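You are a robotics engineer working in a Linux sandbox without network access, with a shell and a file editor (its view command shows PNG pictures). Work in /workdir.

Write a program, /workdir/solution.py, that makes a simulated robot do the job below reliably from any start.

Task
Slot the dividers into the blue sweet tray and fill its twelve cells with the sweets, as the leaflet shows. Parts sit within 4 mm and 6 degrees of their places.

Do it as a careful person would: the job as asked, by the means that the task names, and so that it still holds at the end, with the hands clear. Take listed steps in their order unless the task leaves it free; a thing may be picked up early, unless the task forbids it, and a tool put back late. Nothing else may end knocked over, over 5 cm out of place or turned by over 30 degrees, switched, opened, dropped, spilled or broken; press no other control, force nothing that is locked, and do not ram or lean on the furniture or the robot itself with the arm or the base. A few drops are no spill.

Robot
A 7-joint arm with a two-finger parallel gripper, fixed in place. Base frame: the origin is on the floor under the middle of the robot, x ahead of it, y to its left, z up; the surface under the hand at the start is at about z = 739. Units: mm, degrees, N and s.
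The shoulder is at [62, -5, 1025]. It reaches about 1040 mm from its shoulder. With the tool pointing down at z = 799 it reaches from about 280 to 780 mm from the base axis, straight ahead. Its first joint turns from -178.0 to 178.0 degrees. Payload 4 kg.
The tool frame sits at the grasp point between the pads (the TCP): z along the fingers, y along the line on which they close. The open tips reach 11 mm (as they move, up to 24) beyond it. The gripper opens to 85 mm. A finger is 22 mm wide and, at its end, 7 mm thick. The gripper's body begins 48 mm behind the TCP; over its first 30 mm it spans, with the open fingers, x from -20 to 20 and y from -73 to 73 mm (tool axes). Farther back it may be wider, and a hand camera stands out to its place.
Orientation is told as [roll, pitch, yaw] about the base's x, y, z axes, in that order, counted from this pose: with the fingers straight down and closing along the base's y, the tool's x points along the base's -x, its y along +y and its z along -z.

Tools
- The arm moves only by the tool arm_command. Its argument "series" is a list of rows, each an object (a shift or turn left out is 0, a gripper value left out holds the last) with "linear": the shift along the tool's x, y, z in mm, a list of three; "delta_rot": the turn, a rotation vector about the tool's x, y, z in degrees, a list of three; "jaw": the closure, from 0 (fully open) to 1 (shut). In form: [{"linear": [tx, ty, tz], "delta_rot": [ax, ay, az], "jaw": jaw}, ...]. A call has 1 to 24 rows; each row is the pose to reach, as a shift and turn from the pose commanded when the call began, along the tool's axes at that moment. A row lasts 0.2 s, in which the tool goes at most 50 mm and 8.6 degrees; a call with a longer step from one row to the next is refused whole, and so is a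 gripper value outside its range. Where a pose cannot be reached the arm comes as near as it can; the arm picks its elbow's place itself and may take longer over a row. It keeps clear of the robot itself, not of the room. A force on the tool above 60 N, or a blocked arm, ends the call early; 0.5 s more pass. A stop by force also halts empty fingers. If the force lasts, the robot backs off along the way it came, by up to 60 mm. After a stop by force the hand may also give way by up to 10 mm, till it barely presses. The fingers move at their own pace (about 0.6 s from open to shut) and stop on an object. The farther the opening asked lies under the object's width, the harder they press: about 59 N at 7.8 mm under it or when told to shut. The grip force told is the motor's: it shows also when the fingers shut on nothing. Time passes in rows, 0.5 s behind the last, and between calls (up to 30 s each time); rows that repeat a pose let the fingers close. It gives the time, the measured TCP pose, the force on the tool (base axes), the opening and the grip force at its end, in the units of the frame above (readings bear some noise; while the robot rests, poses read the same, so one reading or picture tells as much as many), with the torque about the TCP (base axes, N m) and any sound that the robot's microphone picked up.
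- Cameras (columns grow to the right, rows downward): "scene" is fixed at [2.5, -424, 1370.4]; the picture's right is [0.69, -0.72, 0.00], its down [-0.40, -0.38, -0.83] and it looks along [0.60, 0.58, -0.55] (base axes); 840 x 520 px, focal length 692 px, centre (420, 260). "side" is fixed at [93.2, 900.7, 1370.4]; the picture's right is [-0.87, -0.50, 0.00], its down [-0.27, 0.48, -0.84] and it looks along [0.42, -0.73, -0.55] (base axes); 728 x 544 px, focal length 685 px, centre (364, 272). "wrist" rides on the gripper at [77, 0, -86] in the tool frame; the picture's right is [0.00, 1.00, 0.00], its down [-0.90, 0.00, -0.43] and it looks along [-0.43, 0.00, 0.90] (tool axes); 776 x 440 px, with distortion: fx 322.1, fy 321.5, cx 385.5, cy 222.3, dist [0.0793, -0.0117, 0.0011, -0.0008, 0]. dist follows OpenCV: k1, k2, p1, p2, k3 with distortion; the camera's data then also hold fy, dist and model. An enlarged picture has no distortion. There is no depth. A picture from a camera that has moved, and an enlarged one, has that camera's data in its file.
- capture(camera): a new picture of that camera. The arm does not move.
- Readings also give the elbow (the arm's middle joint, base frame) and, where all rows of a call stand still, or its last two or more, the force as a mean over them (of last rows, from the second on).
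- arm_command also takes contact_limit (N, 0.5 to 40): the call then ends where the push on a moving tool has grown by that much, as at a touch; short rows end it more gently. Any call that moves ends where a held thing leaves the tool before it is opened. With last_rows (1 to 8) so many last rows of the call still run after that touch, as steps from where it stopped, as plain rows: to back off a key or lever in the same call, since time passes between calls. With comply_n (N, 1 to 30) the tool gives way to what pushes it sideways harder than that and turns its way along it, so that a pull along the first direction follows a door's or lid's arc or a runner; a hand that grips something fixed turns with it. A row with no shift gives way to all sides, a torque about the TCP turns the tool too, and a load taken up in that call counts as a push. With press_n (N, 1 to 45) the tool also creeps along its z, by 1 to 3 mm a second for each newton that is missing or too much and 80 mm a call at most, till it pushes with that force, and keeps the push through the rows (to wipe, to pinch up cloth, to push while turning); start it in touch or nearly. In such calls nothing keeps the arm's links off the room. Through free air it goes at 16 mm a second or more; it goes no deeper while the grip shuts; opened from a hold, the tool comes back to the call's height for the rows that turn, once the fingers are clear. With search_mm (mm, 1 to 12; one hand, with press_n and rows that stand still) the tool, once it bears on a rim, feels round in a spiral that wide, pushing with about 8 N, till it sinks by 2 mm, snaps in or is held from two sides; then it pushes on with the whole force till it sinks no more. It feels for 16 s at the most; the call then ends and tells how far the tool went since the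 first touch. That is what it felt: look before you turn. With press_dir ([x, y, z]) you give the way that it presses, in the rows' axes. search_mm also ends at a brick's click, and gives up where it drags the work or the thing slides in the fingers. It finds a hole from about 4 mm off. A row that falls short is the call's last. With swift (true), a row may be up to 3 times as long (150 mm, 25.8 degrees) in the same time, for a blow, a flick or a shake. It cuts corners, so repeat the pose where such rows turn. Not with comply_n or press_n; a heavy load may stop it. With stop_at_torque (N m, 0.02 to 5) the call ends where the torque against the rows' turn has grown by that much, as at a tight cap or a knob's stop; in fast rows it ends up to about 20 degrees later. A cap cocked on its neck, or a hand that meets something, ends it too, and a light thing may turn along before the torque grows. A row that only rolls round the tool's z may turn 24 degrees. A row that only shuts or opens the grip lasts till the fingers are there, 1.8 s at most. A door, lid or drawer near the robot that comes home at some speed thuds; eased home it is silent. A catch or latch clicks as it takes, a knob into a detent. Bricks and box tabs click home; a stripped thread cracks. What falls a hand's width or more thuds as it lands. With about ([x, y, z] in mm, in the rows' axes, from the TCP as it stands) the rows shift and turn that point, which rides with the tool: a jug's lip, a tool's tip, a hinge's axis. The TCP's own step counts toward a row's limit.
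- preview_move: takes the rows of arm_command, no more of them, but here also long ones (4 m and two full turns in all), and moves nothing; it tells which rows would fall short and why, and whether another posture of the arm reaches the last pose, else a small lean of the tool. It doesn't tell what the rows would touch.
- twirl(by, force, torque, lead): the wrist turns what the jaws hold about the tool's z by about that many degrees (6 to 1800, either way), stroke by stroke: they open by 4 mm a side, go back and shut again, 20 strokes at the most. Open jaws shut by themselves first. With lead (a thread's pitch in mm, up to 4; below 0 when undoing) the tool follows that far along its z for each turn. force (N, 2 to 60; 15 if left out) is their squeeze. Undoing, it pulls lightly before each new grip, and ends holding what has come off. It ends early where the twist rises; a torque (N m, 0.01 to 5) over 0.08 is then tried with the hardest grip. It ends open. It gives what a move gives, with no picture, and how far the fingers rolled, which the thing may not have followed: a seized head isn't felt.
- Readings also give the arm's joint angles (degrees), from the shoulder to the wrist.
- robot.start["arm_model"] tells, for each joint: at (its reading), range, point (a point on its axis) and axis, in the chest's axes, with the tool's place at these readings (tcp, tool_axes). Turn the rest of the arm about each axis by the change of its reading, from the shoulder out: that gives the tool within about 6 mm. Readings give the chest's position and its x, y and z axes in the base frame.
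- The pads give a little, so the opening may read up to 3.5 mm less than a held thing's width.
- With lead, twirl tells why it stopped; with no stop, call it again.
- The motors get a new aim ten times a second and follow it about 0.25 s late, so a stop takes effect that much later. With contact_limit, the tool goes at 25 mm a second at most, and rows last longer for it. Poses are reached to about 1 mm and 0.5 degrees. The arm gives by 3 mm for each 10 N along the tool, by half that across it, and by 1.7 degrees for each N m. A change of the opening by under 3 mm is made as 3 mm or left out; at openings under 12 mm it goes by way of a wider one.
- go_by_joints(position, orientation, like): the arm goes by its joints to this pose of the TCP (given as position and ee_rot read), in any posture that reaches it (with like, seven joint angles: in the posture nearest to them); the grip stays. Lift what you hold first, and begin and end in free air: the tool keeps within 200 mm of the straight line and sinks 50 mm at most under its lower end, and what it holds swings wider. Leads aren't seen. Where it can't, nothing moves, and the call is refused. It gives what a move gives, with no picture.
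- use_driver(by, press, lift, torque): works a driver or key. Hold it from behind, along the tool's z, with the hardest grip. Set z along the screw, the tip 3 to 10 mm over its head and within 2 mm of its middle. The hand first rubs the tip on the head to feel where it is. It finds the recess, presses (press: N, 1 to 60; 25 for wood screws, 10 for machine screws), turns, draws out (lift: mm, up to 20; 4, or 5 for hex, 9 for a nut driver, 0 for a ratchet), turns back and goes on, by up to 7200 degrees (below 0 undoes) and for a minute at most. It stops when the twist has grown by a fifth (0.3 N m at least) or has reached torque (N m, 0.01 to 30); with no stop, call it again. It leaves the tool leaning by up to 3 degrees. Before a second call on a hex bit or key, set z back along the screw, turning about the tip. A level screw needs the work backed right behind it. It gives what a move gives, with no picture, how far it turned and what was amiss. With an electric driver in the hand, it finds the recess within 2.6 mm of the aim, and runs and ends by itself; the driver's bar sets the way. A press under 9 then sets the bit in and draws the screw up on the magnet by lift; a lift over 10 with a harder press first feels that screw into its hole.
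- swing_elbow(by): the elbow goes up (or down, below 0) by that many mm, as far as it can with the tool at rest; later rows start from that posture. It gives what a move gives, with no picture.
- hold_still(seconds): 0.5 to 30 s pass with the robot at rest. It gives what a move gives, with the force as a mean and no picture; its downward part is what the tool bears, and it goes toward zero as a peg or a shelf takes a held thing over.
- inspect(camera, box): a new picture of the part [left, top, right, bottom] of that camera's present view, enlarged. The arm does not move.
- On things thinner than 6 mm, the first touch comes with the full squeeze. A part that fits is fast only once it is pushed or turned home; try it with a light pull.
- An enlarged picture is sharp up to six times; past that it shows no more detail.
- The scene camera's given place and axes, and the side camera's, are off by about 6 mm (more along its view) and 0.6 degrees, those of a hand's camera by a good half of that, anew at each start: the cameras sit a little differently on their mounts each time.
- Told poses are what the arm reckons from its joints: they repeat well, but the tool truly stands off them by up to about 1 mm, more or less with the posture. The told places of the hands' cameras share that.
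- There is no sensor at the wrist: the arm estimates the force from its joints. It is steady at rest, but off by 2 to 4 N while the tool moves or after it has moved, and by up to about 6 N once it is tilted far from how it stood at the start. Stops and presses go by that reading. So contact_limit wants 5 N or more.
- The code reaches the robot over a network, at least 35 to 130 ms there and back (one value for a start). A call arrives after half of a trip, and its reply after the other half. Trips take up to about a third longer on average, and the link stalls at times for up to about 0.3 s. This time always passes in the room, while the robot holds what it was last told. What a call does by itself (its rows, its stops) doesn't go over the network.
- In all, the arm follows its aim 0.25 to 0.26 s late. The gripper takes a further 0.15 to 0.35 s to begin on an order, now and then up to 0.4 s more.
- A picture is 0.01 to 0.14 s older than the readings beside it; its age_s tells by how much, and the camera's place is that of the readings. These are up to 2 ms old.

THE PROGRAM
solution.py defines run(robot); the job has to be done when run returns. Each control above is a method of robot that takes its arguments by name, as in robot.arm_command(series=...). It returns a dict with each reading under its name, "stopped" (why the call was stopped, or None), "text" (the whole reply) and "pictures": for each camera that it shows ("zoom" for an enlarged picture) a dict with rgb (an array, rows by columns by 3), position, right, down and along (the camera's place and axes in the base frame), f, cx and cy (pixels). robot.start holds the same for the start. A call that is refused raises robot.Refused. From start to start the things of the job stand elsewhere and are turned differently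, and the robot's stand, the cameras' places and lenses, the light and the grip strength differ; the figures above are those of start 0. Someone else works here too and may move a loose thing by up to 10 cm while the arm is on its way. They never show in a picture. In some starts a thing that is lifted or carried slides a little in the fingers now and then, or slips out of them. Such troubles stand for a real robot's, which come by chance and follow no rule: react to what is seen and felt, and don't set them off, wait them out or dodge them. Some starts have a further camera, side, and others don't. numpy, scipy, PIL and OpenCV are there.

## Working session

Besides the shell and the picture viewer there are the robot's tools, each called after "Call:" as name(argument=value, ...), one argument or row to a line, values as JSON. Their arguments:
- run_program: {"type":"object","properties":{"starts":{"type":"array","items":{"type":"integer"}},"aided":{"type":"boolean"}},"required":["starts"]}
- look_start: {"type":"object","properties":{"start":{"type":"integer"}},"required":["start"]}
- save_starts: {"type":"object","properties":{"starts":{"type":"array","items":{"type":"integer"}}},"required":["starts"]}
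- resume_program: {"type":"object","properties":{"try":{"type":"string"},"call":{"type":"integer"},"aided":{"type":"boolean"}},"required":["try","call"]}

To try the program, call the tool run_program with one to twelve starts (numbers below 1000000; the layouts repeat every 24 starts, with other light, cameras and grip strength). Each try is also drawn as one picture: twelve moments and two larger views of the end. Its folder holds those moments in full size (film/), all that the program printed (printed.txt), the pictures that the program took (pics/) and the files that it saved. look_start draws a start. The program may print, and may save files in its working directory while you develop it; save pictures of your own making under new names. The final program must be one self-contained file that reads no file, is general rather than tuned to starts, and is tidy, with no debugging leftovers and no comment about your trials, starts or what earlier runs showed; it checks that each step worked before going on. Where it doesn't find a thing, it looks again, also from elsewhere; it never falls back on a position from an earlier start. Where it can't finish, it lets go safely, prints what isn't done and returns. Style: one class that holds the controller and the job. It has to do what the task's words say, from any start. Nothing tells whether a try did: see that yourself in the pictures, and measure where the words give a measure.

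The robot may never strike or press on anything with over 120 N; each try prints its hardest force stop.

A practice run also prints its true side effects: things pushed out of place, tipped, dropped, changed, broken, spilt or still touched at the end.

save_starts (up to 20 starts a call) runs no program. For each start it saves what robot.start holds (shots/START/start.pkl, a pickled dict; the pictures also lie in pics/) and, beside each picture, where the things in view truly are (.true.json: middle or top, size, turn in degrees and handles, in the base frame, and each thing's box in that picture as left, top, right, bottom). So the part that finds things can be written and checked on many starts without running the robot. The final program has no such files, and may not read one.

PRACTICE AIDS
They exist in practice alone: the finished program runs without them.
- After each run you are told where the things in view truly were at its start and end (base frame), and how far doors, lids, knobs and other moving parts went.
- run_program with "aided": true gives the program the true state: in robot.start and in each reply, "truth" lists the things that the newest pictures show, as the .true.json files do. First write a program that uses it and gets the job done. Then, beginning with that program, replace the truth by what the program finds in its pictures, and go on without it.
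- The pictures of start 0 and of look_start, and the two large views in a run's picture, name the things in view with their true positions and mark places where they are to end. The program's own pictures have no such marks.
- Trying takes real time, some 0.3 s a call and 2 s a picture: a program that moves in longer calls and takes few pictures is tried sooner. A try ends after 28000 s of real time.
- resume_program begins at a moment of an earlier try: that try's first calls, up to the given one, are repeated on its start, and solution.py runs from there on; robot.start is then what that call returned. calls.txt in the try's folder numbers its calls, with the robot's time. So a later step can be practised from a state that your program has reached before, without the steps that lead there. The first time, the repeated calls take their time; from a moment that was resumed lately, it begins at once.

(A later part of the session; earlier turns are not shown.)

View /workdir/dev/a.png

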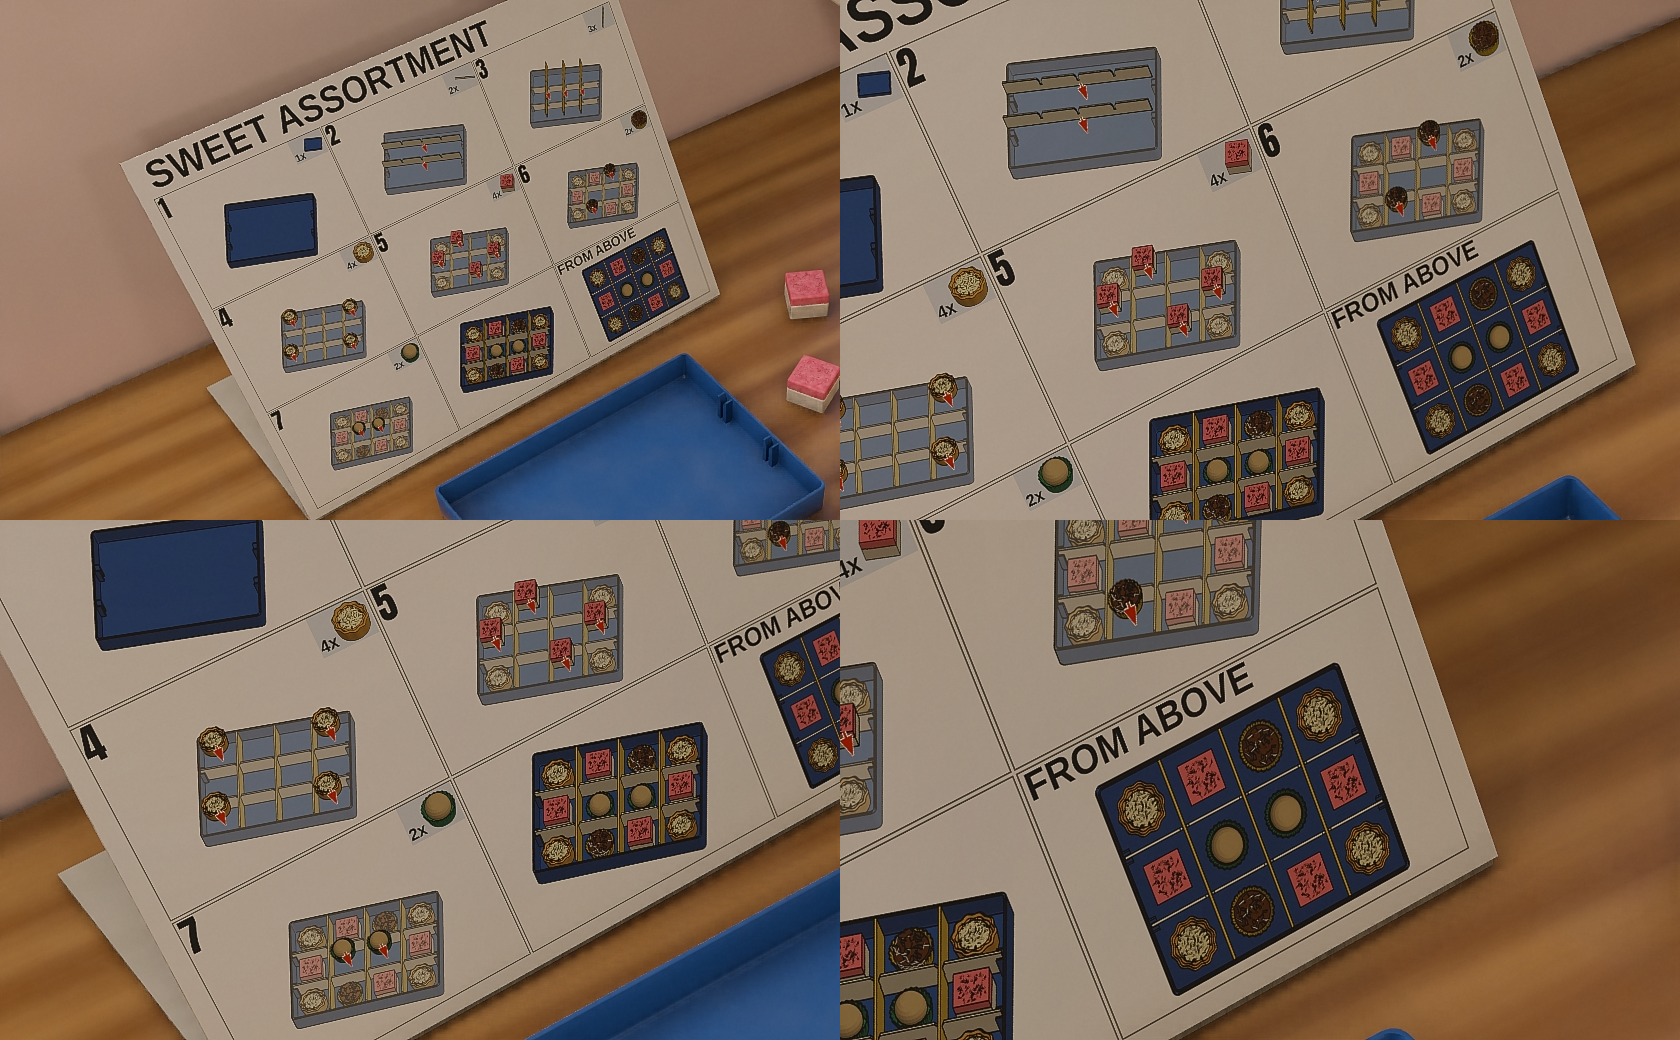

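View /workdir/dev/b.png

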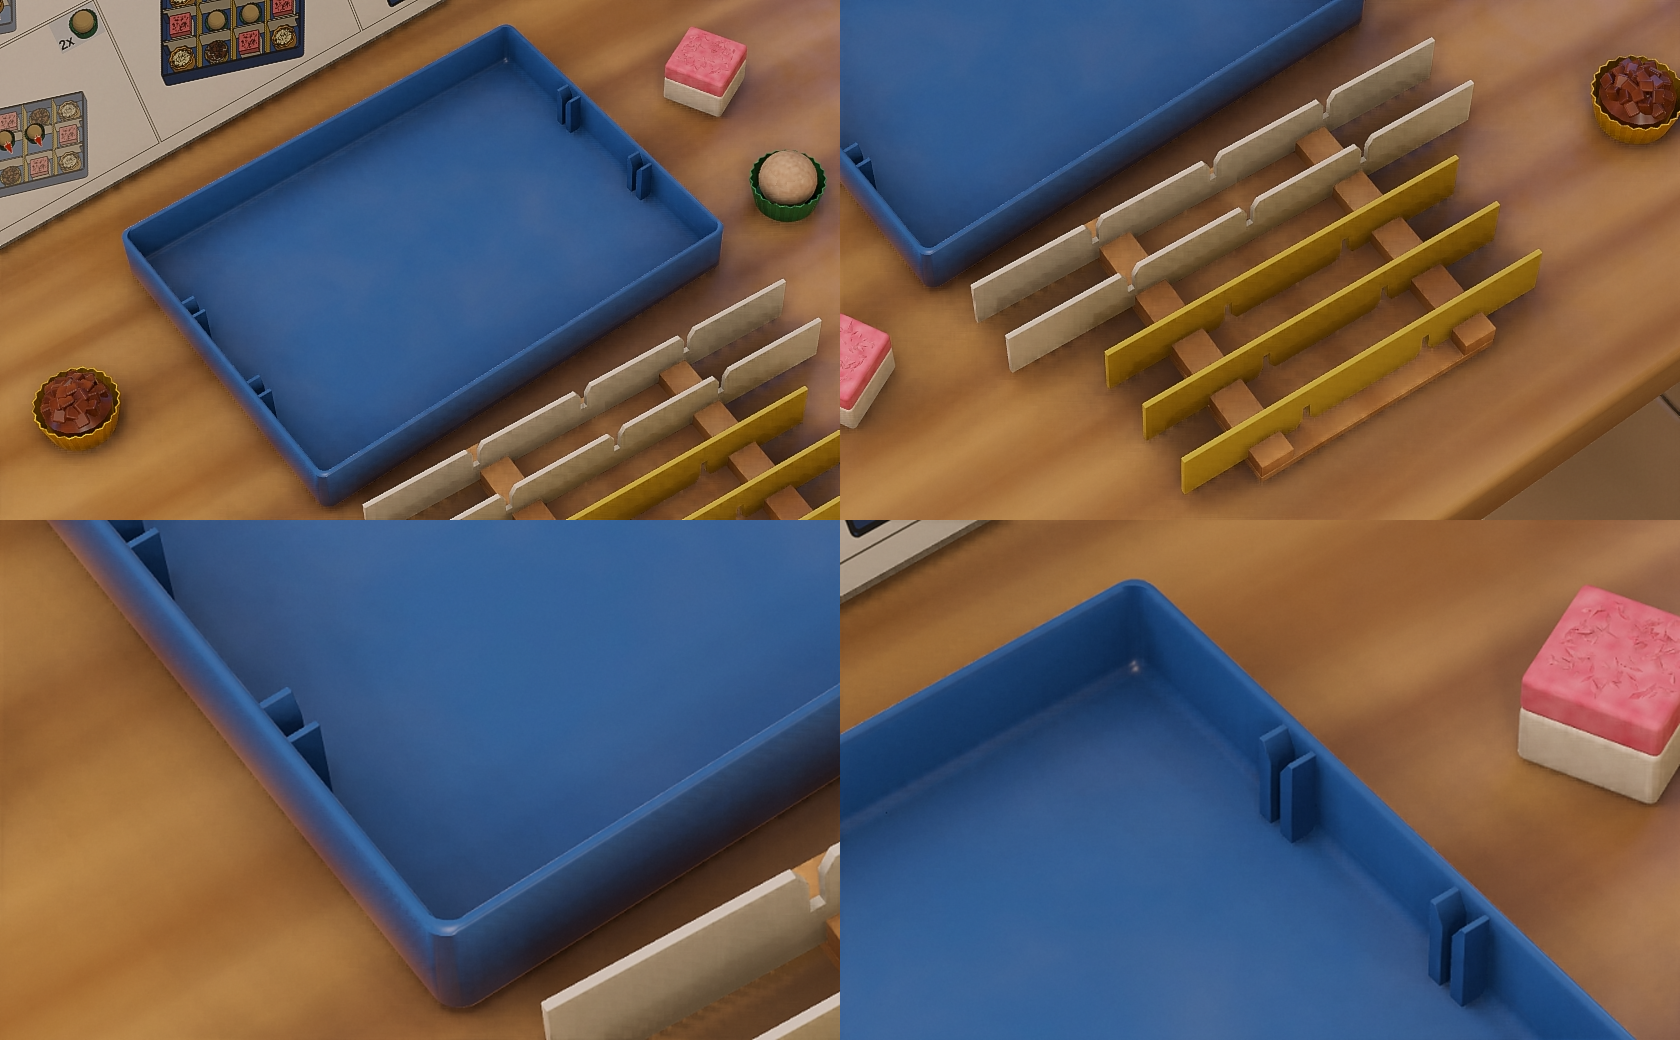

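View /workdir/runs/004_start1/film.png

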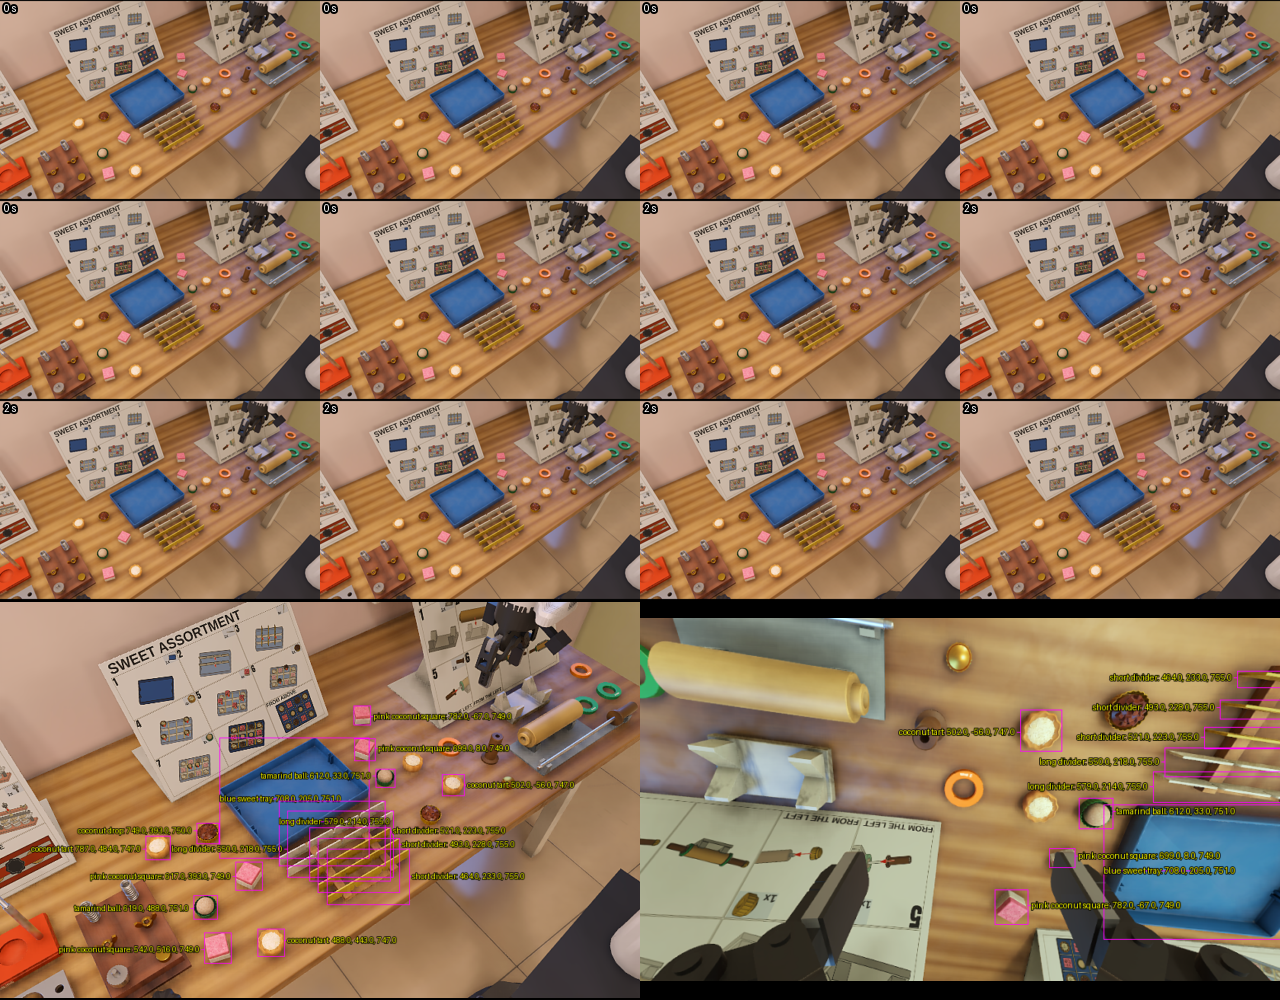

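```bash
cd /workdir
cat > dev/lib.py <<'E'
import numpy as np, time, pickle
from scipy.spatial.transform import Rotation as Rot
R0=np.diag([-1.,1,-1])
def rz(a): return Rot.from_euler('z',a,degrees=True).as_matrix()
def ry(a): return Rot.from_euler('y',a,degrees=True).as_matrix()
def rx(a): return Rot.from_euler('x',a,degrees=True).as_matrix()
def Rof(e): return Rot.from_euler('xyz',e,degrees=True).as_matrix()@R0
def att(head,lean=0):
    # head: direction of tool x (camera side); lean: tips swing toward head
    return rz(head)@ry(-lean)@np.diag([1.,-1,-1])
class H:
    def __init__(s,robot):
        s.r=robot; s.last=robot.start; s.truth=robot.start.get('truth')
    @property
    def p(s): return np.array(s.last['position'])
    @property
    def R(s): return Rof(s.last['ee_rot'])
    def cmd(s,rows,**k):
        t=time.time()
        s.last=s.r.arm_command(series=rows,**k)
        l=s.last
        if l.get('truth'): s.truth=l['truth']
        print('  t',l['time_s'],l['position'],l['ee_rot'],'F',l['ft_force'],'T',l['ft_torque'],'op',l['opening'],l['grasp_force'],'j',l['joint angles'],l['stopped'],list(l.get('pictures',{})),round(time.time()-t,2))
        return l
    def move(s,p=None,R=None,jaw=None,step=45,rstep=8,hold=0,**k):
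        p=s.p if p is None else np.array(p,float); R=s.R if R is None else R
        while True:
            d=s.R.T@(p-s.p); rv=Rot.from_matrix(s.R.T@R).as_rotvec(degrees=True)
            n=max(1,int(np.ceil(max(np.linalg.norm(d)/step,np.linalg.norm(rv)/rstep))))
            m=min(n,24-hold)
            rows=[{'linear':list(d*i/n),'delta_rot':list(rv*i/n)} for i in range(1,m+1)]
            rows+=[dict(rows[-1]) for _ in range(hold)]
            if jaw is not None:
                for r in rows: r['jaw']=jaw
            l=s.cmd(rows,**k)
            if m==n or l['stopped']: return l
    def turn_to(s,head,p=None):
        # about vertical, the way that keeps j7 in range
        cur=np.degrees(np.arctan2(s.R[1,0],s.R[0,0]))
        d=(head-cur+180)%360-180
        j7=s.last['joint angles'][6]
        if abs(j7+d)>170: d-=360*np.sign(j7+d)
        print('turn',d,j7)
        n=int(np.ceil(abs(d)/90)); p0=s.p; p=p0 if p is None else np.array(p,float)
        for i in range(1,n+1): s.move(p0+(p-p0)*i/n,att(cur+d*i/n))
    def jaw(s,w): return s.cmd([{'jaw':float(np.clip(1-w/85,0,1))}])
    def get(s,name): return [t for t in s.truth if name in t['name']]
def proj(pic,P):
    import cv2
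    P=np.atleast_2d(P)-pic['position']
    c=np.stack([P@pic['right'],P@pic['down'],P@pic['along']],1)
    x=c[:,0]/c[:,2]; y=c[:,1]/c[:,2]
    if 'dist' in pic and pic['dist'] is not None:
        k1,k2,p1,p2,k3=pic['dist']; r2=x*x+y*y; f=1+k1*r2+k2*r2*r2+k3*r2**3
        x,y=x*f+2*p1*x*y+p2*(r2+2*x*x),y*f+p1*(r2+2*y*y)+2*p2*x*y
    return np.stack([pic['f']*x+pic['cx'],pic.get('fy',pic['f'])*y+pic['cy']],1)
E
cat > solution.py <<'E'
import sys; sys.path.insert(0,'/workdir/dev')
from lib import *
def run(robot):
    h=H(robot)
    tray=h.get('tray')[0]; c=np.array(tray['centre']); yaw=tray['yaw']; z0=tray['foot_top_z'][0]
    things=list(h.truth)
    u=rz(yaw)[:,0]; v=rz(yaw)[:,1]
    h.turn_to(yaw+90,[*(c-v*130)[:2],z0+250])
    print(h.last['text'])
    h.move([*(c-v*100)[:2],z0+200],att(yaw+90,25))
    w=robot.capture(camera='wrist')['pictures']['wrist']; print({k:x for k,x in w.items() if k!='rgb'})
    def zoom(P,half):
        q=proj(w,P)[0]
        b=[q[0]-half*776/440,q[1]-half,q[0]+half*776/440,q[1]+half]
        try:
            r=robot.inspect(camera='wrist',box=[int(x) for x in b]); print(r['text'],{k:x for k,x in r['pictures']['zoom'].items() if k!='rgb'})
        except robot.Refused as e: print('refused',e)
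    zoom(c,110)
    zoom(c+u*120+[0,0,15],55)
    h.move([*(c+u*100+v*0)[:2],z0+80],att(yaw+90,0))
    w=robot.capture(camera='wrist')['pictures']['wrist']
    zoom(c+u*120+v*30.5+[0,0,15],37)
    h.move([*(c+u*30+v*30.5)[:2],z0+70],att(yaw,0))
    w=robot.capture(camera='wrist')['pictures']['wrist']
    zoom(c+u*120+v*30.5+[0,0,0],50)
    for wd in (60,40,20,10,0):
        h.jaw(wd); robot.capture(camera='wrist')
    robot.capture(camera='scene')
    for cam in ('scene','side'):
        q=proj(robot.start['pictures'][cam],h.p+[0,0,60])[0]
        robot.inspect(camera=cam,box=[int(x) for x in (q[0]-130,q[1]-80,q[0]+130,q[1]+80)])
E
```

```text
(no output)
```

Call:
run_program(
  starts=[0],
  aided=true,
)

```text
start 0: the program ran to its end; ended at 19 s after 25 calls; force stops 0; side effects: none; picture: runs/005_start0/film.png
truly, at the start (base frame, mm): blue sweet tray middle [654.0, 212.0, 754.0], turned -83.0 degrees; long divider middle [479.0, 218.0, 758.0], turned -93.0 degrees; long divider middle [508.0, 216.0, 758.0], turned -93.0 degrees; short divider middle [392.0, 223.0, 758.0], turned -93.0 degrees; short divider middle [421.0, 222.0, 758.0], turned -93.0 degrees; short divider middle [450.0, 220.0, 758.0], turned -93.0 degrees; coconut tart middle [432.0, 479.0, 750.0], turned -123.0 degrees; coconut drop middle [719.0, 446.0, 753.0], turned -111.0 degrees; pink coconut square middle [506.0, 498.0, 753.0], turned 100.0 degrees; coconut tart middle [412.0, 382.0, 750.0], turned 124.0 degrees; pink coconut square middle [541.0, 410.0, 753.0], turned 34.0 degrees; tamarind ball middle [643.0, 407.0, 754.0], turned -31.0 degrees; tamarind ball middle [784.0, -73.0, 754.0], turned 123.0 degrees; pink coconut square middle [405.0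, 69.0, 753.0], turned 32.0 degrees; coconut tart middle [403.0, -67.0, 750.0], turned 72.0 degrees; pink coconut square middle [523.0, -81.0, 753.0], turned -7.0 degrees
truly, at the end (base frame, mm): blue sweet tray middle [654.0, 212.0, 754.0], turned -83.0 degrees; long divider middle [479.0, 218.0, 758.0], turned -93.0 degrees; long divider middle [508.0, 216.0, 758.0], turned -93.0 degrees; short divider middle [392.0, 223.0, 758.0], turned -93.0 degrees; short divider middle [421.0, 222.0, 758.0], turned -93.0 degrees; short divider middle [450.0, 220.0, 758.0], turned -93.0 degrees; coconut tart middle [432.0, 479.0, 750.0], turned -123.0 degrees; coconut drop middle [719.0, 446.0, 753.0], turned -111.0 degrees; pink coconut square middle [506.0, 498.0, 753.0], turned 100.0 degrees; coconut tart middle [412.0, 382.0, 750.0], turned 124.0 degrees; pink coconut square middle [541.0, 410.0, 753.0], turned 34.0 degrees; tamarind ball middle [643.0, 407.0, 754.0], turned -31.0 degrees; tamarind ball middle [784.0, -73.0, 754.0], turned 123.0 degrees; pink coconut square middle [405.0, 69.0, 753.0], turned 32.0 degrees; coconut tart middle [403.0, -67.0, 750.0], turned 72.0 degrees; pink coconut square middle [523.0, -81.0, 753.0], turned -7.0 degrees
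, 939.7] [0.1, 24.8, -173.0] F [-0.8, 0.8, -0.1] T [-0.08, -0.19, -0.07] op 85.2 0.1 j [49.2, 24.1, 31.1, 106.2, -11.2, 29.2, -7.3] None [] 0.76
{'position': array([ 588.1,  203.9, 1048.8]), 'right': array([ 0.1208, -0.9927,  0.0024]), 'down': array([-0.9926, -0.1208,  0.0139]), 'along': array([-0.0135, -0.004 , -0.9999]), 'f': 322.1, 'cx': 385.5, 'cy': 222.3, 'fy': 321.5, 'dist': array([ 0.0793, -0.0117,  0.0011, -0.0008,  0.    ]), 'model': 'radial', 'age_s': 0.044}
2.05 times; it has an f, cx and cy of its own {'position': array([ 588. ,  204. , 1048.8]), 'right': array([ 0.1209, -0.9927,  0.0027]), 'down': array([-0.9926, -0.1209,  0.0136]), 'along': array([-0.0132, -0.0043, -0.9999]), 'f': 659.4, 'cx': 390.2, 'cy': 377.5, 'age_s': 0.027}
4.05 times; it has an f, cx and cy of its own {'position': array([ 588. ,  204. , 1048.8]), 'right': array([ 0.1209, -0.9927,  0.0028]), 'down': array([-0.9926, -0.1209,  0.0135]), 'along': array([-0.0131, -0.0044, -0.9999]), 'f': 1305.5, 'cx': -160.0, 'cy': 554.1, 'age_s': 0.05}
  t 9.1 [666.7, 113.6, 817.9] [0.0, 0.0, -172.7] F [-2.0, 0.5, -1.7] T [-0.09, -0.3, 0.01] op 85.2 0.0 j [19.8, 54.5, 20.4, 64.6, -18.4, 64.0, 8.0] None [] 0.71
5.97 times; it has an f, cx and cy of its own {'position': array([743.1, 123.7, 902.9]), 'right': array([ 1.266e-01, -9.920e-01, -4.000e-04]), 'down': array([-0.8947, -0.1144,  0.4317]), 'along': array([-0.4283, -0.0542, -0.902 ]), 'f': 1922.1, 'cx': 104.2, 'cy': 431.4, 'age_s': 0.03}
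  t 12.2 [688.0, 186.4, 809.4] [-0.2, 0.1, 96.9] F [0.9, -0.8, -0.6] T [0.14, -0.06, 0.13] op 85.2 0.1 j [30.9, 63.0, 39.3, 53.7, -36.0, 73.2, -81.9] None [] 1.23
refused -25 is not a number from 0 to 440
  t 13.6 [688.1, 186.4, 809.7] [-0.2, 0.0, 97.0] F [0.8, -0.9, -0.8] T [0.14, -0.06, 0.13] op 60.0 0.0 j [30.9, 62.9, 39.2, 53.7, -36.0, 73.1, -81.8] None [] 0.54
  t 14.9 [688.1, 186.4, 809.7] [-0.2, 0.0, 97.0] F [0.8, -1.0, -0.7] T [0.15, -0.08, 0.13] op 40.1 0.1 j [30.9, 62.9, 39.2, 53.7, -36.0, 73.1, -81.8] None [] 0.5
  t 16.1 [688.1, 186.4, 809.7] [-0.2, 0.0, 97.0] F [0.8, -0.8, -0.7] T [0.13, -0.08, 0.11] op 19.9 0.0 j [30.9, 62.9, 39.2, 53.7, -36.0, 73.1, -81.8] None [] 0.51
  t 17.4 [688.1, 186.4, 809.7] [-0.2, 0.0, 97.0] F [0.9, -0.7, -0.8] T [0.11, -0.05, 0.12] op 10.1 0.0 j [30.9, 62.9, 39.2, 53.7, -36.0, 73.1, -81.8] None [] 0.52
  t 18.5 [688.1, 186.4, 809.7] [-0.2, 0.0, 97.0] F [0.8, -0.9, -0.8] T [0.14, -0.07, 0.12] op 0.0 44.4 j [30.9, 62.9, 39.2, 53.7, -36.0, 73.1, -81.8] None [] 0.48
```

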